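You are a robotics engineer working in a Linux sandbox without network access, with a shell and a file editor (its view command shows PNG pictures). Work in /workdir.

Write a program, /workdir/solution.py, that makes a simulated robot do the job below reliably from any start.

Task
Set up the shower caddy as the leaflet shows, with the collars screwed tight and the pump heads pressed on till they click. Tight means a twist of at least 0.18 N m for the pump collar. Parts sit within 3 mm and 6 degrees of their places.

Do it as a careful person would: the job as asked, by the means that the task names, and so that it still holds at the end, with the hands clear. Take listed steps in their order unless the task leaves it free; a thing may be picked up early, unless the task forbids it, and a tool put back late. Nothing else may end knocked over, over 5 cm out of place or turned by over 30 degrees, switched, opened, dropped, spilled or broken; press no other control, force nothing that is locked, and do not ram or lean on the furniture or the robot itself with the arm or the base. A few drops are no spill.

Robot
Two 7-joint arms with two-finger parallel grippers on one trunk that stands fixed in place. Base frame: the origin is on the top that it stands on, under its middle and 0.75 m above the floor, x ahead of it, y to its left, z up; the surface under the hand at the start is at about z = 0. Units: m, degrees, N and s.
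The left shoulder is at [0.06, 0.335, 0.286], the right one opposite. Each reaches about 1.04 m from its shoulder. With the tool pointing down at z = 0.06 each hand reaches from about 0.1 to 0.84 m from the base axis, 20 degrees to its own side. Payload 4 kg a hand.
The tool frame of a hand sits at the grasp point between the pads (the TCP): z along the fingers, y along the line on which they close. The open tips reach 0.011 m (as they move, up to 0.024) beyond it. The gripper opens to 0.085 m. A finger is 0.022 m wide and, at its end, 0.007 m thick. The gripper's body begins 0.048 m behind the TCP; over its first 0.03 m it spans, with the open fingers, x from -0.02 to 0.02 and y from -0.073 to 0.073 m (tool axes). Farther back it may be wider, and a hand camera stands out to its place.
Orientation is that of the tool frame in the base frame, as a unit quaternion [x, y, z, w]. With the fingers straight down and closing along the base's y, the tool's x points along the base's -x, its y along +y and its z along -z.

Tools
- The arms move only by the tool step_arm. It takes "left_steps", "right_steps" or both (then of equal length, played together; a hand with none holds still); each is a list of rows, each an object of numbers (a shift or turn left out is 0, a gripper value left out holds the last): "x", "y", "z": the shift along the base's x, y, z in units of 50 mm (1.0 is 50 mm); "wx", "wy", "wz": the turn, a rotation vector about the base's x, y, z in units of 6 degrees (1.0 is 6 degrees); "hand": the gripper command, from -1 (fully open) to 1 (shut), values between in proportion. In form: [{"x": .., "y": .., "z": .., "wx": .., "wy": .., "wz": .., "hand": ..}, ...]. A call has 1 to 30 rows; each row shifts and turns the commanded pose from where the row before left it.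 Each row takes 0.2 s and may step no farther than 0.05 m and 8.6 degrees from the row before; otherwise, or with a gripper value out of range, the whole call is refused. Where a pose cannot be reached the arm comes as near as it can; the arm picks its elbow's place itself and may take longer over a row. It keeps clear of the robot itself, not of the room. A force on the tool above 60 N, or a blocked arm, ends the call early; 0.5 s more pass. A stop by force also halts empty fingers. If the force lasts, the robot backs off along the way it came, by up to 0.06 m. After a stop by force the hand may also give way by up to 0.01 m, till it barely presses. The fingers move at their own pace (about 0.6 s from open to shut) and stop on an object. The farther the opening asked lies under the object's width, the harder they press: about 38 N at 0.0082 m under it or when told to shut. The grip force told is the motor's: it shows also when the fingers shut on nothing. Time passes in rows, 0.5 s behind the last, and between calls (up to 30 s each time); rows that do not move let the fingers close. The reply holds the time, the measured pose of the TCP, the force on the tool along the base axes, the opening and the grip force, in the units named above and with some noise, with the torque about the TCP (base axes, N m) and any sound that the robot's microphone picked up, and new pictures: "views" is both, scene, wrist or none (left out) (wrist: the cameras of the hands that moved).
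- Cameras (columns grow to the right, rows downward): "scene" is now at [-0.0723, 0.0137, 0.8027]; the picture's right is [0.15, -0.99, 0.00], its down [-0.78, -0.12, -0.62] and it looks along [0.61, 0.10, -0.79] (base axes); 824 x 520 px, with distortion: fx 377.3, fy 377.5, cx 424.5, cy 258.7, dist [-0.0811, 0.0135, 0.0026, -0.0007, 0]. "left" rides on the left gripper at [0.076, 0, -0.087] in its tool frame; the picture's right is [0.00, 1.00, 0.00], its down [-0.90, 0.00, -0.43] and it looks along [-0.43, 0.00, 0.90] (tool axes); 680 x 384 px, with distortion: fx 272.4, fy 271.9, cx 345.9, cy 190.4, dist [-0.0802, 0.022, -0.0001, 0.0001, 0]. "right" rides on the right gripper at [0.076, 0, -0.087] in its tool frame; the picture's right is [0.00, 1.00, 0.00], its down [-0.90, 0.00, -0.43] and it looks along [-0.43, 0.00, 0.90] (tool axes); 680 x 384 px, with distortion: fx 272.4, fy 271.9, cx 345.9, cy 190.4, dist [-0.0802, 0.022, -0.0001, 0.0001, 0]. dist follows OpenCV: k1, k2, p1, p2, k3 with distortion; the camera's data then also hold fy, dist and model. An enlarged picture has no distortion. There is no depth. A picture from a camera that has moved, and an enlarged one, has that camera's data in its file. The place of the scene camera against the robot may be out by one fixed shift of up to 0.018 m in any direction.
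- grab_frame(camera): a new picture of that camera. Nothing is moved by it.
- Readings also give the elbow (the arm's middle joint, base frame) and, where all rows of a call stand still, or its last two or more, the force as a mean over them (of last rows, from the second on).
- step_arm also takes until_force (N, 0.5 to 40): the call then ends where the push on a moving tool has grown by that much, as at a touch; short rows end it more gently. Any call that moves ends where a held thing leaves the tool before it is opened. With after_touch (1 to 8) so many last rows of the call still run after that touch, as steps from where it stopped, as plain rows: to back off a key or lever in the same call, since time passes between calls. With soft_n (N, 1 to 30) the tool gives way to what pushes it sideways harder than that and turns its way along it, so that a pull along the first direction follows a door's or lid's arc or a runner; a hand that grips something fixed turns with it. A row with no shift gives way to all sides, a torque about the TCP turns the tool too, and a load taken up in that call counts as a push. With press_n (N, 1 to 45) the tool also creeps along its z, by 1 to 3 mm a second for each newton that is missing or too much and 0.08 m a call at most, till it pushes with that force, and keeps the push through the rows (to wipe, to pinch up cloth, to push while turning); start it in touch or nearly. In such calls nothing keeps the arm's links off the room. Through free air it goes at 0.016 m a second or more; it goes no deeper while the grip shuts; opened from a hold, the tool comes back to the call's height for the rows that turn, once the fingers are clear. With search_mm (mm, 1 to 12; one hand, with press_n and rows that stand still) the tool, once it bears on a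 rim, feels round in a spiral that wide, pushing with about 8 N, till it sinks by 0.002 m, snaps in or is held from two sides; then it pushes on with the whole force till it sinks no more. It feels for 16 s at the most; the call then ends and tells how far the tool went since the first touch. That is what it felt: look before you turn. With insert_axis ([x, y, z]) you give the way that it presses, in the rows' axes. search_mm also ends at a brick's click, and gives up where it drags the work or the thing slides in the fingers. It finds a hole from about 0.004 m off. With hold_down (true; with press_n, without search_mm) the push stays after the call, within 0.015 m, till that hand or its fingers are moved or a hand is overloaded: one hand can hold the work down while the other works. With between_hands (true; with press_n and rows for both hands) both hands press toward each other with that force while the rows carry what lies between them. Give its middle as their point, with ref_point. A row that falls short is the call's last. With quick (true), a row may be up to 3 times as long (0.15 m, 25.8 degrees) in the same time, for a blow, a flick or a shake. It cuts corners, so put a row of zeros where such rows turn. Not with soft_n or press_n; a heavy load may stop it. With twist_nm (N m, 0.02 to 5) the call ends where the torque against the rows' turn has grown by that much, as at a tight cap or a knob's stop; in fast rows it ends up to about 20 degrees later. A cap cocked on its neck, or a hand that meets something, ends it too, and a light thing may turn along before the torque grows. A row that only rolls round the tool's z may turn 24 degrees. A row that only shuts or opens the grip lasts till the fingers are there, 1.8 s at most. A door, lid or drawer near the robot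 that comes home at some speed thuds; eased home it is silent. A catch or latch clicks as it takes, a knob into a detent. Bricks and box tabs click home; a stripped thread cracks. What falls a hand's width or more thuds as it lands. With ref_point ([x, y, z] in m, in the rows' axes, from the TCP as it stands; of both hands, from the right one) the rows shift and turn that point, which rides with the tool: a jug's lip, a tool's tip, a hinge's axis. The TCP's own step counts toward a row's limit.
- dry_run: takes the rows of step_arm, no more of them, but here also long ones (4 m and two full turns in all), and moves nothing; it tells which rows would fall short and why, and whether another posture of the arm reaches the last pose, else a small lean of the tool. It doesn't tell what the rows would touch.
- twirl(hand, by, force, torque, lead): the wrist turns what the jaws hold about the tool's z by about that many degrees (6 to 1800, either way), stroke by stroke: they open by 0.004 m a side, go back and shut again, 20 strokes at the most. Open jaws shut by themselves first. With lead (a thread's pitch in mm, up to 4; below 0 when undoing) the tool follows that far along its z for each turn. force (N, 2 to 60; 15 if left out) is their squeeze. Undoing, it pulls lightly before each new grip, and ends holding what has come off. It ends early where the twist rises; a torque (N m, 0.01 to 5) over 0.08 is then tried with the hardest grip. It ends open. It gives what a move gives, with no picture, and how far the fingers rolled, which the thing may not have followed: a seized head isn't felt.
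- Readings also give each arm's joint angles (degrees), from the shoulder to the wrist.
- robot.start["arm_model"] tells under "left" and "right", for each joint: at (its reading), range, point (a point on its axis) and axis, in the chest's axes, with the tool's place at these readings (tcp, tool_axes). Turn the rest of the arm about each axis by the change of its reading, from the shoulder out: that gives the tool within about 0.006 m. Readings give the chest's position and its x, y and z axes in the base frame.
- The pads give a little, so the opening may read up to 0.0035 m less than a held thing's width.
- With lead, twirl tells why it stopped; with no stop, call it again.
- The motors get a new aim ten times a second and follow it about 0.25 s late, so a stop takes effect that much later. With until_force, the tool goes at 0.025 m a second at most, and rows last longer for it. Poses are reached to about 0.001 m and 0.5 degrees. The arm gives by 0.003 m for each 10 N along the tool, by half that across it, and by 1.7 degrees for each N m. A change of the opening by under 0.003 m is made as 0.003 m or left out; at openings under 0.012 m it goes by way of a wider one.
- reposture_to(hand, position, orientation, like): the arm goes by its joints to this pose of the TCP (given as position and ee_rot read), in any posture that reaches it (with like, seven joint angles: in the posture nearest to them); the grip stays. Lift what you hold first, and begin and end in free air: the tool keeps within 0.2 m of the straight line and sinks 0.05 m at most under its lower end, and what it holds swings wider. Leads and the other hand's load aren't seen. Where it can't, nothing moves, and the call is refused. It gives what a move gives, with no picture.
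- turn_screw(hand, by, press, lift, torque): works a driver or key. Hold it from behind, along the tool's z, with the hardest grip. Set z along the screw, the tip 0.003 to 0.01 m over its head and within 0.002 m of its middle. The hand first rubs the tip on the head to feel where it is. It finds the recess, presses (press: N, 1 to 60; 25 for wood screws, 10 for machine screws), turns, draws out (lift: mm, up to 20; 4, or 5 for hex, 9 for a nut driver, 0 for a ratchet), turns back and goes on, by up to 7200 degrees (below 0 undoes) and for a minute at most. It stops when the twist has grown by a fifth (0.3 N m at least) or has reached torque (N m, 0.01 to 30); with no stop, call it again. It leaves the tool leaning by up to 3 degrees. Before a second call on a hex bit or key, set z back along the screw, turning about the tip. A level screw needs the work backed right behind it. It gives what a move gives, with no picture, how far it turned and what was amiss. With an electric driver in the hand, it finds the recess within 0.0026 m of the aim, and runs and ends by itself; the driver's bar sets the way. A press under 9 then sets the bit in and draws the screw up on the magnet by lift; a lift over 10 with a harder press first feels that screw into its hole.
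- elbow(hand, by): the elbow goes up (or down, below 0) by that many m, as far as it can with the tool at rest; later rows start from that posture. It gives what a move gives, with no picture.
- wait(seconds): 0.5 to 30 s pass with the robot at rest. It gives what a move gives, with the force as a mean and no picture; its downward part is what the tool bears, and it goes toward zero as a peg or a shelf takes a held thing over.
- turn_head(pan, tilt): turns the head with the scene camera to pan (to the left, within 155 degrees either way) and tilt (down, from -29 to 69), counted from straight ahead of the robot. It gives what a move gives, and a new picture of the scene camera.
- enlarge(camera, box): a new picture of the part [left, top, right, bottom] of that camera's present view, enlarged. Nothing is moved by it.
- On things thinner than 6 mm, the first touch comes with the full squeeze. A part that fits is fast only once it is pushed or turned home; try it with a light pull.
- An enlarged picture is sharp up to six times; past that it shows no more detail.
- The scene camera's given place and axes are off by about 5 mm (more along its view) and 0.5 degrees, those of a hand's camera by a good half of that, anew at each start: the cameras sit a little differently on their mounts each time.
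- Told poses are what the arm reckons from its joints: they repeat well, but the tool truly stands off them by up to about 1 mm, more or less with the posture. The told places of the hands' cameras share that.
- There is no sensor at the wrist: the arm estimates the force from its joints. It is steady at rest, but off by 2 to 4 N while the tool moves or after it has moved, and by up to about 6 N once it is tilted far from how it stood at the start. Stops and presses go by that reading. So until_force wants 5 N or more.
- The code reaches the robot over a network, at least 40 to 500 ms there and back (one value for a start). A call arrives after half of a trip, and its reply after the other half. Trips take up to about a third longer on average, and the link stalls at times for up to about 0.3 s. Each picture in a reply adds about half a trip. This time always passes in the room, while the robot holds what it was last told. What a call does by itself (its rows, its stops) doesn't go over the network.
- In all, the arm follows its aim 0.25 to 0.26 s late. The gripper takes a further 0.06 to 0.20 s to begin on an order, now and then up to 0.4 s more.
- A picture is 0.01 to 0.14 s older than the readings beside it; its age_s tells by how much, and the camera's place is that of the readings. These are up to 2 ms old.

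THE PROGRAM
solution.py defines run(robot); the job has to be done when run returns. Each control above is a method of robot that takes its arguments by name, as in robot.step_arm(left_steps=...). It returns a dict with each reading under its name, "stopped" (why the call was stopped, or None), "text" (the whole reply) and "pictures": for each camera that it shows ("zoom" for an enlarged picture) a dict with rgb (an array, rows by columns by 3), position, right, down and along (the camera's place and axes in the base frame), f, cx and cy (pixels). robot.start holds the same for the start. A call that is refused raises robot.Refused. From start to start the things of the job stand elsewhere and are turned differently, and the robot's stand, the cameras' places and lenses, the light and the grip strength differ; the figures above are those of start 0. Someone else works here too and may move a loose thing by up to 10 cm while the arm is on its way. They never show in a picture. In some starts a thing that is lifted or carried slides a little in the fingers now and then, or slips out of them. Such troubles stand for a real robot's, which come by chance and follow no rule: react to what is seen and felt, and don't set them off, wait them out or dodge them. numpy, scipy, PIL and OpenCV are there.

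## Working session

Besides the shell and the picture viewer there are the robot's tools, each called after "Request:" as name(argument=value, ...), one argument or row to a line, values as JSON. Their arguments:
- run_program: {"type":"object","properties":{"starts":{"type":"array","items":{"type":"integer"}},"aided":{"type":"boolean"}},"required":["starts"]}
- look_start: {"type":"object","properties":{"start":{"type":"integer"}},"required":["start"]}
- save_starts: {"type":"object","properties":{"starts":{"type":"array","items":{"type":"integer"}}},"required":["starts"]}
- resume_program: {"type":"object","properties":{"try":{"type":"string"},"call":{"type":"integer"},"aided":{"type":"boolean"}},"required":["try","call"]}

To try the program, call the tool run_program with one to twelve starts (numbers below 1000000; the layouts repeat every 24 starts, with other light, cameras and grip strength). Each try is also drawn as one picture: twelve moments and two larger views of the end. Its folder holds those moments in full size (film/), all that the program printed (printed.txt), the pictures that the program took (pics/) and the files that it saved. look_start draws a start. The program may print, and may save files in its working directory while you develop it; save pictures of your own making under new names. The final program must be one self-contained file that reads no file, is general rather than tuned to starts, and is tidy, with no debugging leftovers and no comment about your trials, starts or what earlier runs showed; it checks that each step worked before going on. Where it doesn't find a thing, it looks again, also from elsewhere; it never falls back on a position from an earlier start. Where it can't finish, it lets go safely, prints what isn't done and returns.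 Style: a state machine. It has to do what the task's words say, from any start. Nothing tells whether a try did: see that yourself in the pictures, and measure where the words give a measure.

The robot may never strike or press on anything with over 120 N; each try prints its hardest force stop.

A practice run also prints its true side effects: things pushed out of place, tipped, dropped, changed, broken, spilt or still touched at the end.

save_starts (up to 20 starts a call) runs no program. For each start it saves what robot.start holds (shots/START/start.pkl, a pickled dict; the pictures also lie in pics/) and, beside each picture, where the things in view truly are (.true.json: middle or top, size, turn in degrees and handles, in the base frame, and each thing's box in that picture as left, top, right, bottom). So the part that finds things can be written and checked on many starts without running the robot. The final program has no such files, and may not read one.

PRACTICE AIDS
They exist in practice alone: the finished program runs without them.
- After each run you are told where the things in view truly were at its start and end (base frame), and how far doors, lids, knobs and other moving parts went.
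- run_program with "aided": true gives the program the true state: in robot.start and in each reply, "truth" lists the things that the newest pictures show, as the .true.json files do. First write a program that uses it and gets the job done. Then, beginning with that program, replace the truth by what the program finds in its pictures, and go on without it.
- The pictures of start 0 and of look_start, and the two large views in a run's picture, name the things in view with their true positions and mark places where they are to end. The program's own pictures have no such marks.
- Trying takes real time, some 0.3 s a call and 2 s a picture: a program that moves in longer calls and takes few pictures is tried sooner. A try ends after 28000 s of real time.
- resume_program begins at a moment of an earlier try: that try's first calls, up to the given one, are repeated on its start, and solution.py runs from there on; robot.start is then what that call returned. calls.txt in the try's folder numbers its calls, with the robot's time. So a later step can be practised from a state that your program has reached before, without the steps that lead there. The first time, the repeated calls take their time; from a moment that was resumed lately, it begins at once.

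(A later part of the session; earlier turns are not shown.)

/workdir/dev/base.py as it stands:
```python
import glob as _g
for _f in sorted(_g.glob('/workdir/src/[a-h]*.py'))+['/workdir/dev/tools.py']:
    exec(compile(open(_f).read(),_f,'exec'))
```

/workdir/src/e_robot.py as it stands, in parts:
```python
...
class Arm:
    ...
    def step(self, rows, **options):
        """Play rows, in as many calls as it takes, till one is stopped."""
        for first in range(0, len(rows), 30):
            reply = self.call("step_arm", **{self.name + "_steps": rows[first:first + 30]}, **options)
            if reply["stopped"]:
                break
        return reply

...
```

```bash
cd /workdir && export OMP_NUM_THREADS=1 OPENBLAS_NUM_THREADS=1; ls runs/016_start6/pics | wc -l; python3 dev/replay.py 016_start6 188 193 197 204; for s in 6 3 8; do grep -h "held head" runs/016_start$s/log.txt | awk '{print}' | cut -c1-200 | sed -n '1p;2p'; done; for s in 22 0 3 8 13 6; do echo $s; grep -h "held " runs/016_start$s/log.txt | grep -v "held head" | sed 's/.*held //' | cut -c1-170 | head -14; done
```

```text
208
ok
[193 755s]   held head #193 firm p0.48 loose p0.59 [1.5, 0.9, -4.7] [0.5, -9.1, 0.9] -> d[1.5, 0.9, -4.7] r[0.5, -9.1, 0.9] s1.42 TRUE[-2.2, -2.8, -1.4] t10
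[195 757s]   held head #195 firm p0.53 loose p0.61 [-0.8, -0.1, 2.7] [-0.2, 6.9, -0.1] -> d[-0.8, -0.1, 2.7] r[-0.2, 6.9, -0.1] s1.48 TRUE[-0.6, -1.1, -0.9] t13
[192 698s]   held head #192 firm p0.74 loose p0.75 [-0.0, -0.6, -0.1] [-0.6, -0.2, -0.2] -> d[-0.0, -0.6, -0.0] r[-0.2, -0.1, -0.1] s1.65
[207 745s]   held head #207 firm p0.73 loose p0.74 [-0.4, -0.7, 0.7] [-0.7, -0.3, -0.2] -> d[0.0, -0.6, 0.1] r[-0.1, -0.0, -0.0] s1.61
[200 742s]   held head #200 firm p0.63 loose p0.63 [-0.5, 0.1, 0.3] [0.1, -0.3, 0.1] -> d[-0.2, 0.2, -0.1] r[0.0, 0.0, 0.0] s1.57
[215 787s]   held head #215 firm p0.71 loose p0.72 [-0.5, 0.0, 0.3] [0.0, -0.1, -0.0] -> d[-0.2, 0.0, -0.1] r[0.0, 0.1, 0.0] s1.57
22
teal bottle #55 firm p0.82 loose p0.83 [0.2, 0.1, -0.6] [-0.2, 0.1, 0.1] -> d[0.1, 0.0, -0.3] r[-0.2, 0.2, 0.0] s0.94 TRUE[0.4, 0.4, -0.5] t0
purple bottle #67 firm p0.75 loose p0.76 [0.0, 0.0, -1.2] [-0.0, -0.3, 0.0] -> d[-0.0, 0.1, -0.5] r[-0.1, -0.0, -0.0] s0.94 TRUE[0.3, -0.3, -0.0] t0
orange bottle #80 firm p0.81 loose p0.82 [-0.4, -0.1, -0.7] [-0.5, 0.0, -0.2] -> d[-0.3, -0.2, -0.4] r[-0.3, 0.1, -0.1] s0.93 TRUE[0.4, -0.0, 0.2] t0
tube #92 firm p0.73 loose p0.73 [-1.2, -0.4, 0.9] [0.2, 1.6, -0.0] -> d[-0.3, -0.4, -0.2] r[0.2, 0.0, 0.0] s1.40 TRUE[0.4, -0.2, -0.5] t0
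tube #104 firm p0.70 loose p0.73 [-1.7, -0.4, 3.6] [0.1, -0.8, 0.0] -> d[0.2, -0.2, 0.1] r[0.3, 0.0, 0.0] s1.23 TRUE[0.2, 0.7, -2.4] t0
tube #117 firm p0.65 loose p0.67 [-1.3, -0.3, 0.3] [0.2, -1.8, 0.0] -> d[-0.1, -0.3, -0.0] r[0.1, -0.0, -0.0] s1.36 TRUE[1.0, -1.4, -0.2] t1
collar #129 firm p0.71 loose p0.72 [-1.0, 0.2, 0.8] [0.1, -0.5, 0.0] -> d[-0.2, 0.1, -0.0] r[0.0, 0.0, 0.0] s1.14 TRUE[1.1, -1.0, -0.3] t0
collar #153 firm p0.69 loose p0.69 [-0.1, -0.0, 0.3] [0.1, -0.1, -0.0] -> d[0.0, -0.0, 0.1] r[0.0, -0.0, -0.0] s1.17
0
teal bottle #54 firm p0.71 loose p0.79 [1.6, -0.3, -1.9] [-0.2, 0.1, -0.2] -> d[1.6, -0.3, -1.9] r[-0.2, 0.1, -0.2] s0.92 TRUE[0.1, 0.7, -1.2] t0
purple bottle #66 firm p0.73 loose p0.75 [-0.1, -0.5, -1.4] [0.4, -0.2, -0.1] -> d[-0.2, -0.2, -0.4] r[0.2, 0.1, -0.1] s0.91 TRUE[0.3, 0.5, 0.0] t1
orange bottle #95 firm p0.31 loose p0.85 [0.7, -0.6, 11.9] [-0.3, -1.0, -0.3] -> d[0.7, -0.6, 11.9] r[-0.3, -1.0, -0.3] s0.64 TRUE[-0.2, -0.5, -0.2] t88
orange bottle #107 firm p0.76 loose p0.76 [-0.0, -0.1, -0.4] [0.1, -0.1, 0.1] -> d[-0.0, -0.0, -0.2] r[0.1, -0.0, 0.1] s0.72 TRUE[-0.5, 0.1, -0.6] t0
tube #119 firm p0.66 loose p0.68 [-1.7, -0.1, 2.9] [-0.1, 0.7, -0.0] -> d[0.0, -0.1, 0.1] r[-0.0, -0.1, 0.0] s1.35 TRUE[0.2, -0.6, 0.3] t0
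tube #131 firm p0.71 loose p0.71 [-2.1, 0.1, 3.2] [0.1, 0.7, 0.0] -> d[-0.0, 0.1, 0.1] r[0.1, -0.1, 0.0] s1.36 TRUE[0.3, -0.4, 0.5] t0
tube #143 firm p0.69 loose p0.71 [1.1, -0.1, -0.2] [-0.1, 0.7, 0.0] -> d[0.1, -0.1, 0.1] r[0.0, -0.1, -0.0] s1.44 TRUE[0.6, -0.1, 0.1] t1
collar #155 firm p0.68 loose p0.69 [-1.2, 0.1, 1.7] [-0.1, -1.1, 0.0] -> d[0.0, 0.1, 0.2] r[0.0, -0.0, -0.0] s1.14 TRUE[0.1, -0.5, 0.7] t0
thing left the tool; the commanded pose is now the measured one F [0.7, -1.4, 1.5] w 0.0
thing left the tool; the commanded pose is now the measured one
collar #197 firm p0.64 loose p0.64 [-0.9, 0.1, 1.4] [0.1, -0.5, 0.0] -> d[0.0, 0.1, 0.2] r[0.1, -0.0, 0.0] s1.14
collar #204 firm p0.61 loose p0.63 [-1.5, 0.1, 1.5] [0.0, -0.7, 0.0] -> d[-0.2, 0.1, -0.0] r[0.1, 0.1, 0.0] s1.14
collar #211 firm p0.62 loose p0.63 [-1.0, -0.0, 0.3] [-0.1, -0.9, -0.0] -> d[-0.4, -0.0, -0.2] r[-0.0, 0.0, -0.0] s1.13
collar #218 firm p0.65 loose p0.64 [-0.3, -0.1, 0.0] [-0.1, -0.6, -0.0] -> d[-0.1, -0.1, -0.1] r[-0.0, -0.0, -0.0] s1.14
3
teal bottle #51 firm p0.77 loose p0.83 [0.8, -0.1, -1.8] [-0.5, 0.0, 0.0] -> d[0.8, -0.1, -1.8] r[-0.5, 0.0, 0.0] s0.90 TRUE[-0.0, -1.4, -1.7] t0
purple bottle #63 firm p0.81 loose p0.82 [0.1, -0.3, -1.2] [-0.4, -0.3, -0.1] -> d[0.0, -0.3, -0.4] r[-0.3, -0.0, -0.1] s0.88 TRUE[-0.7, -1.1, -0.2] t1
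orange bottle #75 firm p0.79 loose p0.84 [0.7, -0.9, -1.7] [0.1, -0.3, -0.3] -> d[0.4, -0.7, -0.5] r[-0.0, -0.1, -0.2] s0.90 TRUE[-0.3, -0.6, -0.5] t1
tube #87 firm p0.65 loose p0.69 [-2.2, -0.9, 3.4] [-0.4, 0.4, 0.0] -> d[-0.1, -0.5, -0.0] r[-0.0, -0.0, -0.0] s1.40 TRUE[0.1, 0.2, -0.7] t0
tube #99 firm p0.70 loose p0.70 [-1.8, -0.5, 2.3] [0.1, -0.1, 0.0] -> d[-0.1, -0.4, 0.0] r[0.1, -0.1, 0.0] s1.23 TRUE[0.1, -0.9, -0.0] t0
tube #112 firm p0.70 loose p0.74 [-2.8, -0.9, 2.6] [0.3, -0.5, -0.0] -> d[-0.1, -1.0, -0.0] r[0.3, 0.0, 0.0] s1.42 TRUE[0.2, -0.9, -0.6] t1
collar #124 firm p0.70 loose p0.73 [-0.4, -0.4, 0.7] [-0.2, 2.9, 0.0] -> d[-0.1, -0.4, 0.1] r[-0.1, -0.0, -0.0] s1.08 TRUE[0.8, -1.0, 0.7] t1
from two sides; the commanded pose is now the measured one F [-0.4, 0.4, 0.9] w 0.0331
collar #147 firm p0.67 loose p0.72 [-0.8, -0.6, 1.4] [-0.3, 1.7, 0.0] -> d[-0.1, -0.7, 0.1] r[-0.1, -0.0, -0.0] s1.14
collar #168 firm p0.62 loose p0.70 [-1.0, -0.9, 1.0] [-0.9, 0.1, -0.1] -> d[-1.0, -0.9, 1.0] r[-0.9, 0.1, -0.1] s1.10
collar #170 firm p0.71 loose p0.71 [0.1, 0.0, -0.4] [0.1, 1.2, 0.0] -> d[-0.2, -0.0, -0.1] r[-0.1, 0.0, -0.0] s1.10
from two sides; the commanded pose is now the measured one F [-1.2, 0.7, 1.8] w 0.0331
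8
teal bottle #56 firm p0.78 loose p0.85 [0.9, -0.2, -1.9] [-0.1, -0.0, -0.1] -> d[0.9, -0.2, -1.9] r[-0.1, -0.0, -0.1] s0.88 TRUE[0.9, -0.1, -1.5] t0
purple bottle #70 firm p0.63 loose p0.71 [-4.7, 0.0, -2.7] [-0.0, -3.0, -0.1] -> d[-4.7, 0.0, -2.7] r[-0.0, -3.0, -0.1] s0.26 TRUE[0.8, -0.2, 5.1] t0
purple bottle #72 firm p0.69 loose p0.69 [0.1, 0.1, -0.6] [0.0, -0.4, 0.3] -> d[0.0, 0.1, 0.0] r[0.0, -0.1, 0.2] s0.26 TRUE[-0.1, -0.0, 4.5] t3
orange bottle #87 firm p0.81 loose p0.81 [0.6, -0.4, -0.3] [-0.1, 0.2, -0.3] -> d[0.4, -0.4, -0.1] r[-0.1, 0.1, -0.1] s0.88 TRUE[0.9, 0.3, -1.5] t1
tube #99 firm p0.73 loose p0.73 [-2.3, -0.1, 3.0] [-0.0, 0.5, 0.0] -> d[-0.2, -0.1, -0.0] r[-0.1, -0.1, -0.0] s1.36 TRUE[1.4, 0.3, -0.1] t0
tube #111 firm p0.74 loose p0.75 [-2.2, -0.2, 3.1] [0.2, 0.7, 0.0] -> d[-0.2, -0.2, -0.0] r[0.1, -0.1, 0.0] s1.20 TRUE[1.6, 0.5, -0.1] t1
tube #124 firm p0.68 loose p0.69 [-1.9, -0.1, 2.4] [0.4, 0.6, 0.0] -> d[-0.1, -0.0, -0.0] r[0.4, -0.0, 0.0] s1.36 TRUE[0.9, -0.6, 0.2] t0
collar #136 firm p0.62 loose p0.65 [-0.8, 0.3, 0.9] [0.1, -1.0, -0.0] -> d[0.1, 0.3, 0.1] r[0.1, -0.0, 0.0] s1.14 TRUE[1.6, -0.2, 0.4] t0
from two sides; the commanded pose is now the measured one F [0.0, 0.6, 0.3] w 0.034
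collar #158 firm p0.62 loose p0.67 [-0.5, -0.1, 0.9] [-0.1, 2.6, -0.0] -> d[-0.2, 0.1, -0.0] r[0.1, 0.1, 0.0] s1.12
collar #179 firm p0.64 loose p0.66 [-0.1, -0.1, -0.2] [0.0, 2.0, -0.0] -> d[-0.3, -0.2, -0.1] r[-0.1, 0.1, 0.0] s1.14
13
teal bottle #52 firm p0.79 loose p0.84 [1.0, -0.4, -1.7] [0.5, -0.0, -0.4] -> d[0.6, -0.2, -0.5] r[0.4, 0.1, -0.2] s0.88 TRUE[0.7, 0.4, 0.1] t1
purple bottle #64 firm p0.82 loose p0.84 [0.0, -0.2, -1.3] [0.3, -0.2, 0.1] -> d[-0.0, -0.1, -0.5] r[0.3, 0.1, -0.1] s0.87 TRUE[1.4, 0.9, -0.7] t0
orange bottle #76 firm p0.82 loose p0.85 [1.1, -0.3, -1.3] [0.2, 0.1, -0.3] -> d[0.7, -0.2, -0.4] r[0.2, 0.1, -0.2] s0.88 TRUE[0.6, 0.4, -0.5] t1
tube #88 firm p0.72 loose p0.73 [-2.1, 0.1, 2.7] [-0.1, -0.3, 0.0] -> d[-0.1, 0.1, 0.0] r[-0.1, -0.1, -0.0] s1.33 TRUE[0.8, 1.3, -0.3] t0
tube #100 firm p0.72 loose p0.73 [-1.5, 0.4, 2.4] [-0.1, 0.0, -0.0] -> d[-0.0, 0.3, 0.1] r[-0.1, -0.1, -0.0] s1.20 TRUE[0.9, 1.0, -0.9] t1
6
teal bottle #53 firm p0.78 loose p0.83 [1.0, 0.0, -1.8] [-0.1, 0.1, 0.1] -> d[0.6, 0.0, -0.5] r[-0.1, 0.2, 0.0] s0.90 TRUE[-0.2, 0.2, -0.3] t0
purple bottle #65 firm p0.39 loose p0.67 [-0.4, 0.4, 15.4] [-0.1, -0.6, 0.2] -> d[-0.4, 0.4, 15.4] r[-0.1, -0.6, 0.2] s0.93 TRUE[0.2, 0.5, -0.6] t1
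purple bottle #67 firm p0.70 loose p0.71 [-0.9, 0.4, 1.2] [-0.3, -0.1, 0.1] -> d[-0.2, -0.1, -0.1] r[-0.2, -0.2, -0.0] s1.00 TRUE[-0.1, 0.1, -1.2] t1
orange bottle #79 firm p0.72 loose p0.78 [1.5, -0.1, -1.5] [0.1, 0.1, 0.2] -> d[1.5, -0.1, -1.5] r[0.1, 0.1, 0.2] s0.89 TRUE[-0.9, 0.4, -0.9] t1
tube #91 firm p0.70 loose p0.73 [-2.1, 0.3, 3.4] [0.0, 0.5, -0.0] -> d[-0.1, 0.3, -0.0] r[0.0, -0.0, -0.0] s1.38 TRUE[-0.2, -0.0, -0.1] t0
tube #103 firm p0.75 loose p0.76 [-1.4, 0.2, 2.3] [0.1, -0.2, 0.0] -> d[0.0, 0.2, 0.1] r[0.0, -0.1, 0.0] s1.35 TRUE[-0.2, 0.5, 0.1] t0
tube #115 firm p0.68 loose p0.69 [-1.3, 0.3, 2.2] [0.1, -0.2, 0.0] -> d[-0.0, 0.3, 0.0] r[0.1, -0.1, 0.0] s1.20 TRUE[0.1, 0.5, -0.4] t0
collar #127 firm p0.61 loose p0.65 [0.3, 0.0, -0.1] [0.2, 2.8, -0.0] -> d[-0.1, -0.2, 0.1] r[-0.1, 0.1, 0.0] s1.13 TRUE[-0.1, -0.4, 0.4] t0
collar #149 firm p0.66 loose p0.68 [0.2, 0.3, 0.6] [0.1, 2.3, 0.0] -> d[-0.0, 0.3, 0.1] r[0.1, 0.1, 0.0] s1.14
collar #171 firm p0.71 loose p0.75 [-0.8, -0.3, 0.1] [-0.1, 1.0, 0.0] -> d[-0.6, -0.2, -0.3] r[-0.0, 0.3, 0.0] s1.08
from two sides; the commanded pose is now the measured one F [-1.4, 0.4, -1.7] w 0.0331
teal plate #321 firm p0.78 loose p0.78 [-0.1, 0.3, -0.4] [0.2, -0.1, -0.2] -> d[-0.2, 0.2, -0.2] r[0.1, 0.0, -0.1] s1.22 TRUE[0.4, 0.5, 0.5] t0
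purple plate #334 firm p0.78 loose p0.80 [0.3, 0.1, -0.8] [0.2, -0.2, -0.3] -> d[-0.0, 0.1, -0.2] r[0.1, 0.1, -0.1] s1.24 TRUE[0.5, 0.1, -0.0] t1
from two sides; the commanded pose is now the measured one F [0.6, -0.8, -0.6] w 0.0499
```

View /workdir/scratch/o.png

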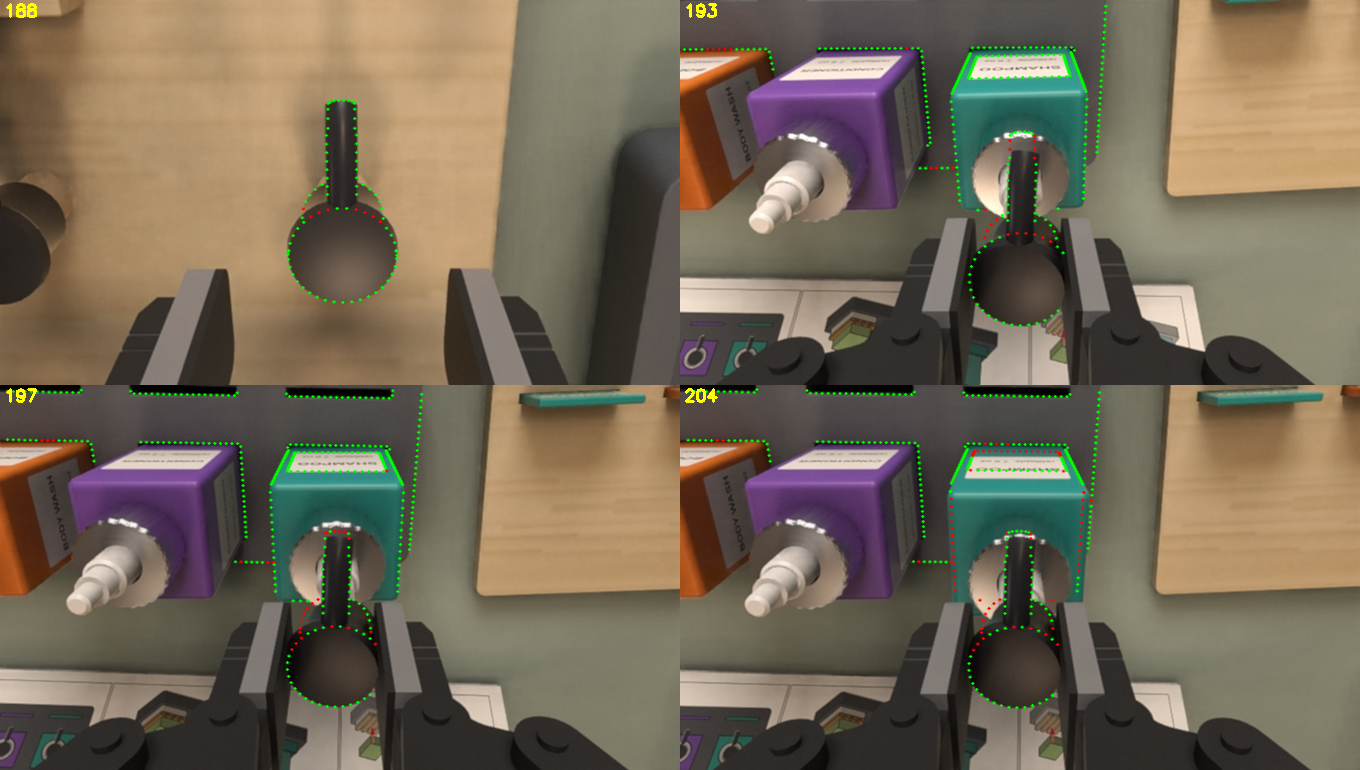

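```bash
cd /workdir && f(){ grep -v "  look\|  fixture\|  mount\|  note" runs/016_start$1/log.txt | sed 's/; the commanded pose is now the measured one//; s/step_arm //' | cut -c1-200; }; f 3 | awk '/== head/{f=1} f' | grep -v "sight caddy" | head -48; echo ======8;  f 8 | awk '/== head/{f=1} f' | grep -v "sight caddy" | head -44
```

```text
[185 682s] == head left cost 0.2 lean 0 w 24 open 0.04/0.04 from [528.3, 345.5, 22.0] y0.1 t0.0 cpu 0s real 1156s
[187 687s]   sight head #187 d[0.0, 0.6, -0.0] r[-0.0, 0.0, -0.2] p0.75 c0.81 e0.57 s1.71
[188 690s]   feel met=False tool [528.4, 346.0, 50.7] y-0.2 t179.6 part  F[-0.7, 1.3, 0.3]
[189 691s]   grip 0 w=0.0237
[192 698s]   held head #192 firm p0.74 loose p0.75 [-0.0, -0.6, -0.1] [-0.6, -0.2, -0.2] -> d[-0.0, -0.6, -0.0] r[-0.2, -0.1, -0.1] s1.65
[192 698s]   sight teal bottle #192 d[0.2, 0.2, 0.1] r[0.0, 0.0, 0.4] p0.87 c0.66 e0.62 s0.64 TRUE[0.4, -0.1, -0.4] t0
[193 700s]   feel met=False tool [373.2, -55.6, 187.7] y-103.9 t179.5 part [373.8, -55.5, 158.8] y-103.8 t0.3 F[0.4, -0.2, 0.2]
[194 702s]     left {'until_force': 6} stopped in row 6 (left hand): FORCE as the tool got F [-0.4, 0.9, -0.6] w 0.0237
[194 702s]   feel met=True tool [373.2, -56.4, 180.8] y-103.5 t179.5 part [374.0, -56.5, 151.9] y-103.4 t0.2 F[-0.4, 0.9, -0.6]
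[195 719s]     left {'press_n': 10, 'insert_axis': [0, 0, -1], 'search_mm': 4} the left tool went since the first touch: [-0.002, -0.0033, -0.0021] F [0.9, 1.4, 6.1] w 0.0237
[195 719s]   push (10, 1) {'search_mm': 4} tool [371.6, -60.0, 178.7] y-103.5 t179.3 part [372.6, -60.2, 149.8] y-103.4 t0.5 F[0.9, 1.4, 6.1]
[195 719s] STATE press
[196 722s]     left {'press_n': 30, 'insert_axis': [0, 0, -1]} heard: snap F [-2.1, 4.7, 29.4] w 0.0237
[196 722s]   push (30, 2) {} tool [371.8, -61.0, 173.7] y-103.5 t178.9 part [372.9, -61.4, 144.8] y-103.4 t1.0 F[-2.1, 4.7, 29.4]
[197 724s]   push (3, 1.2) {} tool [370.5, -59.5, 174.1] y-103.5 t179.3 part [371.4, -59.6, 145.2] y-103.4 t0.4 F[0.0, 0.1, 4.5]
[198 726s]   grip 0.04 w=0.0405
[200 727s]   sight head #200 d[0.2, 1.0, 0.3] r[0.8, 1.0, -0.7] p0.76 c0.29 e0.39 s1.73
[200 727s] == head left cost 0.3 lean 0 w 24 open 0.04/0.04 from [528.4, 270.5, 22.0] y0.1 t0.0 cpu 0s real 1263s
[202 733s]   sight head #202 d[-0.2, 1.3, 0.0] r[-0.0, 0.1, -0.4] p0.76 c0.53 e0.57 s1.71
[203 736s]   feel met=False tool [528.5, 272.0, 50.5] y-0.5 t179.8 part  F[-0.6, 1.5, 0.4]
[204 738s]   grip 0 w=0.0237
[207 745s]   held head #207 firm p0.73 loose p0.74 [-0.4, -0.7, 0.7] [-0.7, -0.3, -0.2] -> d[0.0, -0.6, 0.1] r[-0.1, -0.0, -0.0] s1.61
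[207 745s]   sight purple bottle #207 d[0.5, -0.0, 0.1] r[0.0, 0.0, 0.8] p0.86 c0.51 e0.56 s0.62 TRUE[-0.1, 0.7, -0.3] t0
[208 747s]   feel met=False tool [446.1, -73.9, 186.6] y-103.9 t179.5 part [446.9, -73.7, 158.1] y-103.9 t0.4 F[-0.1, 0.8, 1.2]
[209 749s]     left {'until_force': 6} stopped in row 6 (left hand): FORCE as the tool got F [-0.1, -0.8, 0.4] w 0.0237
[209 749s]   feel met=True tool [447.1, -73.4, 181.1] y-103.4 t179.6 part [447.6, -73.5, 152.5] y-103.4 t0.4 F[-0.1, -0.8, 0.4]
[210 766s]     left {'press_n': 10, 'insert_axis': [0, 0, -1], 'search_mm': 4} the left tool went since the first touch: [-0.0004, 0.0007, -0.0015] F [-0.8, -0.6, 7.6] w 0.0237
[210 766s]   push (10, 1) {'search_mm': 4} tool [447.0, -73.1, 179.5] y-104.5 t179.6 part [447.7, -73.2, 151.0] y-104.5 t0.4 F[-0.8, -0.6, 7.6]
[210 766s] STATE press
[211 769s]   push (30, 2) {} tool [447.9, -75.7, 175.1] y-103.5 t178.7 part [449.0, -76.0, 146.6] y-103.5 t1.2 F[-3.0, 2.2, 29.8]
[212 772s]     left {'press_n': 45, 'insert_axis': [0, 0, -1]} heard: snap F [-6.1, 4.9, 41.8] w 0.0244
[212 772s]   push (45, 2) {} tool [447.9, -75.6, 146.5] y-103.4 t179.1 part [448.8, -75.9, 118.0] y-103.4 t0.9 F[-6.1, 4.9, 41.8]
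[213 774s]   push (3, 1.2) {} tool [446.4, -73.5, 147.2] y-103.4 t179.4 part [447.1, -73.8, 118.7] y-103.4 t0.6 F[1.3, -1.8, 3.0]
[214 775s]   grip 0.04 w=0.0407
[216 776s]   sight head #216 d[1.4, 0.3, 0.9] r[2.6, 1.1, -5.5] p0.70 c0.18 e0.37 s1.77
[220 784s] SETBACK head in check : it does not sit in its place
[220 784s] STATE recover
[220 784s] == head left cost 0.7 lean 7 w 24 open 0.04/0.04 from [447.6, -73.8, 144.4] y-111.8 t3.1 cpu 1s real 1397s
[222 788s]   sight head #222 d[0.9, 1.0, 0.1] r[0.3, 0.1, 0.8] p0.73 c0.45 e0.37 s1.79
[223 792s]   feel met=False tool [448.4, -75.4, 171.7] y-111.3 t170.1 part  F[0.0, 1.5, 0.4]
[224 793s]   grip 0 w=0.0237
[227 797s]   held head #227 firm p0.70 loose p0.73 [-0.9, -0.7, 0.0] [-0.6, -0.5, -0.3] -> d[-0.4, -0.7, -0.3] r[-0.2, 0.0, -0.1] s1.65
[227 797s]   sight purple bottle #227 d[1.6, 1.3, 0.0] r[-0.0, 0.0, 0.1] p0.39 c0.66 e0.25 s0.63 TRUE[-1.5, -4.3, 20.7] t2
[228 799s]     left {'until_force': 6} stopped in row 3 (left hand): FORCE as the tool got F [-0.1, 0.1, -0.4] w 0.0237
[228 799s]   feel met=True tool [446.9, -75.0, 194.4] y-103.8 t173.3 part [448.0, -73.2, 166.3] y-103.7 t0.4 F[-0.1, 0.1, -0.4]
[229 816s]     left {'press_n': 10, 'insert_axis': [0, 0, -1], 'search_mm': 4} the left tool went since the first touch: [0.0002, -0.0003, -0.0002] F [-1.2, 1.2, 7.5] w 0.0237
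[229 816s]   push (10, 1) {'search_mm': 4} tool [447.2, -75.5, 194.0] y-105.7 t173.2 part [448.6, -73.7, 165.9] y-105.6 t0.1 F[-1.2, 1.2, 7.5]
[230 818s] SETBACK head in lower : it does not go in
======8
[193 726s] == head left cost 0.3 lean 0 w 24 open 0.04/0.04 from [528.5, 345.2, 22.0] y0.1 t0.0 cpu 0s real 1241s
[195 731s]   sight head #195 d[-0.3, -0.2, -0.0] r[0.0, 0.0, -0.1] p0.76 c0.78 e0.60 s1.71
[196 734s]   feel met=False tool [528.1, 345.7, 50.9] y-0.2 t179.8 part  F[0.7, 0.6, 0.5]
[197 736s]   grip 0 w=0.0237
[200 742s]   held head #200 firm p0.63 loose p0.63 [-0.5, 0.1, 0.3] [0.1, -0.3, 0.1] -> d[-0.2, 0.2, -0.1] r[0.0, 0.0, 0.0] s1.57
[200 742s]   sight teal bottle #200 d[-0.5, 0.3, 0.0] r[0.0, -0.0, 0.6] p0.83 c0.66 e0.62 s0.64 TRUE[0.9, 0.2, -0.3] t0
[201 744s]   feel met=False tool [508.7, -165.9, 187.6] y-1.1 t179.7 part [508.6, -165.9, 158.6] y-1.2 t0.4 F[-1.3, 0.0, -0.7]
[202 746s]     left {'until_force': 6} stopped in row 5 (left hand): FORCE as the tool got F [-0.5, 0.0, 3.1] w 0.0237
[202 746s]   feel met=True tool [509.1, -165.3, 181.5] y-0.6 t179.5 part [509.2, -165.6, 152.5] y-0.6 t0.4 F[-0.5, 0.0, 3.1]
[203 763s]     left {'press_n': 10, 'insert_axis': [0, 0, -1], 'search_mm': 4} the left tool went since the first touch: [-0.0001, -0.0005, -0.0018] F [-2.1, 1.4, 8.0] w 0.0237
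[203 763s]   push (10, 1) {'search_mm': 4} tool [509.2, -166.0, 179.6] y-0.9 t179.3 part [509.4, -166.4, 150.6] y-1.0 t0.6 F[-2.1, 1.4, 8.0]
[203 763s] STATE press
[204 766s]     left {'press_n': 30, 'insert_axis': [0, 0, -1]} heard: snap F [-4.7, 4.9, 30.8] w 0.0237
[204 766s]   push (30, 2) {} tool [510.4, -166.7, 173.4] y-0.9 t178.4 part [510.9, -167.4, 144.4] y-0.9 t1.5 F[-4.7, 4.9, 30.8]
[205 768s]   push (3, 1.2) {} tool [509.1, -164.8, 173.8] y-0.9 t179.4 part [509.3, -165.2, 144.8] y-1.0 t0.5 F[-1.0, -1.0, 2.4]
[206 770s]   grip 0.04 w=0.0403
[208 771s]   sight head #208 d[-0.9, -0.2, 0.5] r[-0.1, 2.7, -0.3] p0.69 c0.18 e0.28 s1.69
[208 771s] == head left cost 0.2 lean 0 w 24 open 0.04/0.04 from [528.6, 270.2, 22.0] y0.1 t0.0 cpu 0s real 1341s
[210 776s]   sight head #210 d[-0.3, -0.0, -0.0] r[0.0, 0.1, -0.0] p0.74 c0.37 e0.59 s1.69
[211 779s]   feel met=False tool [528.0, 270.5, 50.3] y0.0 t179.6 part  F[1.1, -1.0, 0.5]
[212 781s]   grip 0 w=0.0237
[215 787s]   held head #215 firm p0.71 loose p0.72 [-0.5, 0.0, 0.3] [0.0, -0.1, -0.0] -> d[-0.2, 0.0, -0.1] r[0.0, 0.1, 0.0] s1.57
[215 787s]   sight purple bottle #215 d[-0.2, -0.1, 0.0] r[0.0, -0.0, 0.7] p0.82 c0.83 e0.59 s0.64 TRUE[1.3, 0.3, -0.3] t0
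[216 789s]   feel met=False tool [511.0, -89.9, 187.5] y-0.9 t179.5 part [510.9, -89.8, 158.9] y-0.9 t0.3 F[-0.8, -0.1, 0.6]
[217 790s]     left {'until_force': 6} stopped in row 5 (left hand): FORCE as the tool got F [0.0, 0.1, 0.1] w 0.0237
[217 790s]   feel met=True tool [510.9, -90.6, 180.7] y-0.9 t179.6 part [510.8, -90.6, 152.1] y-0.9 t0.1 F[0.0, 0.1, 0.1]
[218 808s]     left {'press_n': 10, 'insert_axis': [0, 0, -1], 'search_mm': 4} the left tool went since the first touch: [-0.0004, 0.0005, -0.0015] F [-0.3, -0.5, 7.8] w 0.0237
[218 808s]   push (10, 1) {'search_mm': 4} tool [510.8, -90.2, 179.1] y-1.3 t179.6 part [510.8, -90.4, 150.5] y-1.3 t0.4 F[-0.3, -0.5, 7.8]
[218 808s] STATE press
[219 811s]     left {'press_n': 30, 'insert_axis': [0, 0, -1]} heard: snap F [-7.1, 4.4, 29.5] w 0.0237
[219 811s]   push (30, 2) {} tool [512.6, -91.1, 173.2] y-1.1 t179.2 part [512.9, -91.5, 144.6] y-1.1 t1.0 F[-7.1, 4.4, 29.5]
[220 812s]   push (3, 1.2) {} tool [510.9, -89.7, 173.3] y-1.1 t179.7 part [510.9, -89.8, 144.7] y-1.1 t0.2 F[-0.8, -0.1, 2.8]
[221 814s]   grip 0.04 w=0.0403
[223 816s]   sight head #223 d[-0.7, 0.1, 1.5] r[-0.1, 3.8, -0.2] p0.66 c0.16 e0.32 s1.71
[223 816s] == head left cost 0.2 lean 0 w 24 open 0.04/0.04 from [528.7, 195.2, 22.0] y0.1 t0.0 cpu 0s real 1448s
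[225 820s]   sight head #225 d[-0.6, 0.1, -0.0] r[0.0, 0.0, -0.2] p0.72 c0.49 e0.58 s1.71 TRUE[1.2, 0.6, 0.4] t0
[226 823s]   feel met=False tool [528.2, 195.7, 50.3] y-0.1 t179.8 part  F[-0.8, -0.1, 1.5]
[227 825s]   grip 0 w=0.0237
[230 830s]   held head #230 firm p0.72 loose p0.72 [-0.3, -0.4, 0.2] [-0.0, -0.1, 0.0] -> d[-0.1, -0.3, -0.0] r[-0.0, 0.0, -0.0] s1.57 TRUE[1.9, -0.5, 0.9] t0
[230 830s]   sight orange bottle #230 d[0.0, -0.1, 0.2] r[0.0, -0.0, 0.7] p0.86 c0.78 e0.64 s0.64 TRUE[0.9, -0.1, -0.4] t0
[231 832s]   feel met=False tool [512.8, -14.0, 186.5] y-1.0 t179.6 part [512.7, -13.6, 157.9] y-1.0 t0.3 F[-1.1, 0.1, -0.1]
[232 834s]     left {'until_force': 6} stopped in row 5 (left hand): FORCE as the tool got F [-0.1, 0.4, 0.0] w 0.0237
[232 834s]   feel met=True tool [512.5, -15.9, 181.3] y-0.8 t179.6 part [512.4, -15.7, 152.7] y-0.8 t0.4 F[-0.1, 0.4, 0.0]
[233 851s]     left {'press_n': 10, 'insert_axis': [0, 0, -1], 'search_mm': 4} the left tool went since the first touch: [-0.0005, -0.0013, -0.0016] F [-1.4, 1.6, 8.0] w 0.0237
```

```bash
cd /workdir && f(){ grep -v "  fixture\|  mount" runs/016_start$1/log.txt | sed 's/; the commanded pose is now the measured one//; s/step_arm //' | cut -c1-200; }; f 0 | awk '/== purple bottle/{f=1} f' | grep -v "sight caddy\|  look" | sed -n '9,42p';  echo ...; f 0 | awk '/== collar/{f=1} f' | head -26; echo =====6; f 6 | grep -A14 "SETBACK head" | tail -14 | grep -v "sight caddy"; echo ====8; f 8 | awk '/^.233/{f=1} f' | sed -n '3,16p'
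```

```text
[69 177s]   grip 0.066 w=0.0661
[71 179s]   sight purple bottle #71 d[0.1, -0.1, 0.5] r[-0.3, -0.4, 0.1] p0.72 c0.74 e0.61 s0.98 TRUE[0.2, -0.1, -0.7] t0
[71 179s] STATE drag
[73 191s]   feel met=False tool [794.0, -488.0, 68.0] y-20.2 t160.2 part  F[-0.4, -0.1, 2.1]
[78 198s]   note orange bottle [837.2, -450.3, 13.1] y175.9 t19.5 p0.06 c-0.48 s-0.35
[81 205s]   note orange bottle [846.5, -412.5, 23.9] y48.2 t90.0 p0.82 c0.50 s1.37 TRUE[-0.5, 1.0, 1.1] t90
[86 216s]   note orange bottle [846.4, -412.3, 23.9] y-131.9 t90.0 p0.72 c0.46 s2.33 TRUE[-0.3, 0.9, 1.1] t90
[86 216s] == orange bottle right cost 3.7 lean 120 w 50 open 0.066/0.062 THEN left cost 3.7 lean 13 w 25 open 0.037/0.041 from [846.4, -412.3, 23.9] y-131.9 t90.0 cpu 5s real 268s
[87 226s]     elbow right {'by': 0.09870623832916842}  F [1.7, -0.4, 1.2] w 0.0851
[89 230s]   sight orange bottle #89 d[0.7, 0.5, 0.3] r[-0.2, -0.2, -0.1] p0.85 c0.69 e0.64 s0.74 TRUE[-0.9, 0.5, 0.5] t90
[90 234s]   feel met=False tool [869.2, -432.4, 48.1] y-41.9 t149.6 part  F[0.4, -0.7, 0.7]
[91 236s]   grip 0 w=0.05
[94 250s] STATE offer
[95 250s]   held orange bottle #95 firm p0.31 loose p0.85 [0.7, -0.6, 11.9] [-0.3, -1.0, -0.3] -> d[0.7, -0.6, 11.9] r[-0.3, -1.0, -0.3] s0.64 TRUE[-0.2, -0.5, -0.2] t88
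[97 256s]   sight orange bottle #97 d[-0.9, -0.1, -0.2] r[0.2, 0.5, -0.5] p0.74 c0.52 e0.64 s0.81 TRUE[0.3, -0.5, -0.4] t88
[98 260s]   feel met=False tool [477.7, 248.0, 215.0] y-179.3 t97.1 part  F[0.7, 1.8, 3.3]
[99 262s]   grip 0 w=0.0255
[100 263s]   grip 0.062 w=0.0619
[102 267s]     elbow right {'by': 0.07800534543794968} right hand out of reach, approached as far as the arm can: row 1 F [-1.2, 1.3, 2.0] w 0.0619
[103 271s] REFUSED reposture_to it found no way there; nothing moved
[103 271s] STATE recover
[104 273s]   grip 0 w=0.0255
[104 273s] == orange bottle left cost 0.0 lean 13 w 26 open 0.037/0.041 from [511.7, 130.4, 209.7] y15.5 t87.4 cpu 0s real 350s
[107 282s]   held orange bottle #107 firm p0.76 loose p0.76 [-0.0, -0.1, -0.4] [0.1, -0.1, 0.1] -> d[-0.0, -0.0, -0.2] r[0.1, -0.0, 0.1] s0.72 TRUE[-0.5, 0.1, -0.6] t0
[108 284s]   feel met=False tool [555.1, -32.1, 157.0] y-45.0 t166.8 part [554.3, -31.2, 34.3] y157.0 t0.2 F[0.8, -1.5, 1.8]
[109 287s]   feel met=False tool [554.3, -32.2, 130.2] y-44.5 t166.9 part [553.5, -31.2, 7.5] y157.5 t0.2 F[-0.4, 0.5, 6.2]
[110 289s]   grip 0.041 w=0.0416
[112 290s]   sight orange bottle #112 d[0.3, -1.6, 0.0] r[-0.8, 0.0, 0.3] p0.71 c0.42 e0.56 s0.78 TRUE[-0.5, 0.5, -0.3] t0
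[112 290s] == tube left cost 0.1 lean 0 w 14 open 0.03/0.03 from [267.4, 70.4, 116.0] y41.9 t0.0 cpu 0s real 380s
[114 294s]   sight tube #114 d[0.1, 0.4, -0.0] r[0.3, 0.3, 0.0] p0.64 c0.61 e0.33 s1.23 TRUE[0.7, 0.0, 0.1] t0
[115 298s]   feel met=False tool [268.1, 70.1, 143.4] y-48.3 t179.3 part  F[0.3, 0.1, 1.3]
[116 300s]   grip 0 w=0.014
[119 305s]   held tube #119 firm p0.66 loose p0.68 [-1.7, -0.1, 2.9] [-0.1, 0.7, -0.0] -> d[0.0, -0.1, 0.1] r[-0.0, -0.1, 0.0] s1.35 TRUE[0.2, -0.6, 0.3] t0
[119 305s]   sight teal bottle #119 d[0.2, 0.4, -0.1] r[-0.0, -0.0, 0.0] p0.72 c0.71 e0.59 s0.83 TRUE[0.1, 0.2, -0.2] t0
...
[148 373s] == collar left cost 1.2 lean 13 w 34 open 0.05/0.05 from [315.6, 114.0, 10.0] y60.9 t0.0 cpu 7s real 496s
[150 385s]   sight collar #150 d[-0.1, -0.3, -0.1] r[0.1, -0.2, 0.0] p0.62 c0.18 e0.39 s1.44 TRUE[0.5, 0.3, -0.1] t0
[151 388s]   feel met=False tool [319.5, 114.3, 36.7] y16.0 t167.0 part  F[1.1, 0.7, -0.2]
[152 390s]   grip 0 w=0.0339
[155 396s]   held collar #155 firm p0.68 loose p0.69 [-1.2, 0.1, 1.7] [-0.1, -1.1, 0.0] -> d[0.0, 0.1, 0.2] r[0.0, -0.0, -0.0] s1.14 TRUE[0.1, -0.5, 0.7] t0
[155 396s]   sight caddy #155 d[-0.4, -0.3, -0.1] r[-0.0, -0.0, -0.0] p0.74 c0.00 e0.00 s0.14 TRUE[0.0, 0.4, -1.1] t0
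[155 396s]   sight teal bottle #155 d[0.8, -0.2, 0.1] r[-0.0, 0.0, -0.1] p0.78 c0.66 e0.64 s0.82 TRUE[0.4, 0.8, -0.4] t0
[156 398s]   feel met=False tool [419.4, 25.1, 184.7] y-37.9 t166.5 part [415.7, 27.6, 157.4] y7.2 t0.4 F[-0.4, 1.6, 2.7]
[157 402s]     left {'until_force': 6} stopped in row 14 (left hand): FORCE as the tool got F [0.6, 0.4, 1.7] w 0.0339
[157 402s]   feel met=True tool [418.5, 24.3, 141.4] y-38.2 t166.7 part [415.0, 27.0, 114.1] y6.8 t0.3 F[0.6, 0.4, 1.7]
[158 404s]   grip 0.05 w=0.0497
[160 405s]   sight collar #160 d[-0.5, 0.1, -1.3] r[-0.0, 0.4, 0.0] p0.71 c0.13 e0.35 s1.31 TRUE[0.6, -0.5, 1.3] t0
[160 405s] STATE tighten
[162 411s]   feel met=False tool [414.8, 27.0, 137.8] y-37.9 t179.6 part  F[-0.1, 0.7, 1.8]
[163 461s]     twirl left {'by': 720, 'force': 20, 'torque': 0.33, 'lead': 3} fingers rolled: 720.0|strokes: 5 F [1.4, -0.5, 1.7] w 0.0508
[164 462s]   grip 0.05 w=0.0508
[166 504s]     twirl left {'by': 720, 'force': 20, 'torque': 0.33, 'lead': 3} fingers rolled: 352.0|strokes: 4|stopped: the twist at the wrist rose to the torque asked for F [0.9, -0.8, -0.2] w 0.0508
[167 506s]   grip 0.05 w=0.0508
[169 508s]   sight collar #169 d[1.2, -0.0, -2.5] r[-0.4, 2.0, 0.0] p0.68 c0.00 e0.00 s1.21 TRUE[-1.3, -0.4, 2.7] t0
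[170 510s]     elbow left {'by': 0.02793566583903606}  F [-0.1, 0.4, 2.3] w 0.0508
[172 513s]   look [0.41, 0.03, 0.11] #172 eye [0.46, 0.01, 0.35] 5s
[174 516s]   look [0.41, 0.03, 0.11] #174 eye [0.39, -0.14, 0.28] 4s
[174 516s]   note collar [411.9, 27.6, -0.0] y-74.7 t0.0 p0.00 c0.00 s0.12
[174 516s] SETBACK collar in check : it does not sit in its place
[174 516s] STATE recover
[174 516s] == collar right cost 1.8 lean 17 w 34 open 0.05/0.05 from [211.4, 226.2, 10.0] y40.6 t0.0 cpu 8s real 781s
=====6
[271 1044s] STATE recover
[272 1045s]   grip 0 w=0.0232
[272 1045s] == head right cost 0.2 lean 2 w 23 open 0.035/0.039 from [564.6, -171.8, 158.9] y41.2 t0.3 cpu 0s real 2171s
[274 1046s]   held head #274 firm p0.61 loose p0.62 [-0.7, -0.2, 1.2] [-0.3, -0.3, 0.2] -> d[0.0, -0.2, 0.1] r[-0.1, 0.0, 0.0] s1.48 TRUE[-1.1, -1.2, -0.1] t8
[274 1046s]   sight teal bottle #274 d[-0.4, -0.6, 0.0] r[0.0, 0.0, 0.1] p0.53 c0.72 e0.38 s0.62 TRUE[-0.6, -0.2, 10.7] t0
[275 1049s]   feel met=False tool [562.0, -172.4, 185.3] y42.9 t178.1 part [563.1, -172.7, 158.7] y41.7 t0.2 F[0.5, 1.6, -0.6]
[276 1051s]     right {'until_force': 6} stopped in row 6 (right hand): FORCE as the tool got F [0.2, -0.4, 1.2] w 0.0232
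[276 1051s]   feel met=True tool [562.4, -171.3, 178.2] y42.9 t177.9 part [563.7, -171.7, 151.6] y41.7 t0.3 F[0.2, -0.4, 1.2]
[277 1068s]     right {'press_n': 10, 'insert_axis': [0, 0, -1], 'search_mm': 4} the right tool went since the first touch: [-0.0008, -0.0004, -0.0004] F [0.2, 4.0, 7.1] w 0.0232
[277 1068s]   push (10, 1) {'search_mm': 4} tool [562.2, -171.8, 178.0] y43.8 t177.8 part [563.5, -172.1, 151.4] y42.5 t0.4 F[0.2, 4.0, 7.1]
[277 1068s] STATE press
[278 1071s]   push (30, 2) {} tool [562.9, -171.1, 175.9] y42.8 t177.1 part [564.6, -171.4, 149.3] y41.6 t1.1 F[-6.2, 0.1, 29.5]
[279 1074s]     right {'press_n': 45, 'insert_axis': [0, 0, -1]} heard: snap F [-6.4, -1.9, 43.6] w 0.0232
====8
[233 851s] STATE press
[234 854s]   push (30, 2) {} tool [515.3, -17.9, 176.2] y-0.6 t178.9 part [515.5, -17.9, 147.6] y-0.6 t1.1 F[-4.0, 5.0, 30.2]
[235 856s]   push (45, 2) {} tool [516.2, -17.1, 146.9] y-0.6 t179.3 part [516.2, -17.0, 118.3] y-0.6 t0.7 F[-1.4, 5.7, 34.2]
[236 858s]   push (3, 1.2) {} tool [513.8, -16.7, 147.5] y-0.7 t179.5 part [513.7, -16.5, 118.9] y-0.7 t0.5 F[2.7, -0.5, 3.0]
[237 860s]   grip 0.04 w=0.0403
[239 862s]   sight head #239 d[1.1, -0.4, 3.9] r[0.3, 4.4, 0.4] p0.56 c0.43 e0.32 s1.75 TRUE[0.4, 0.3, -0.2] t13
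[241 865s]   look [0.52, -0.01, 0.15] #241 eye [0.45, -0.07, 0.38] 4s
[243 870s]   look [0.52, -0.01, 0.15] #243 eye [0.55, 0.15, 0.33] 5s
[243 870s]   note head [511.0, -15.0, 149.4] y0.1 t12.4 p0.75 c0.32 s1.89 TRUE[1.5, 0.2, 0.4] t13
[243 870s] SETBACK head in check : it does not sit in its place
[243 870s] STATE recover
[243 870s] == head left cost 0.5 lean 13 w 24 open 0.04/0.04 from [511.0, -15.0, 149.4] y0.1 t12.4 cpu 0s real 1582s
[245 873s]   sight head #245 d[0.2, 0.0, -0.0] r[-0.0, 0.1, -0.1] p0.77 c0.31 e0.37 s1.59 TRUE[1.3, 0.2, 0.5] t13
[246 877s]   feel met=False tool [514.2, -15.6, 176.5] y-0.4 t178.4 part  F[-0.3, -1.6, 0.2]
```

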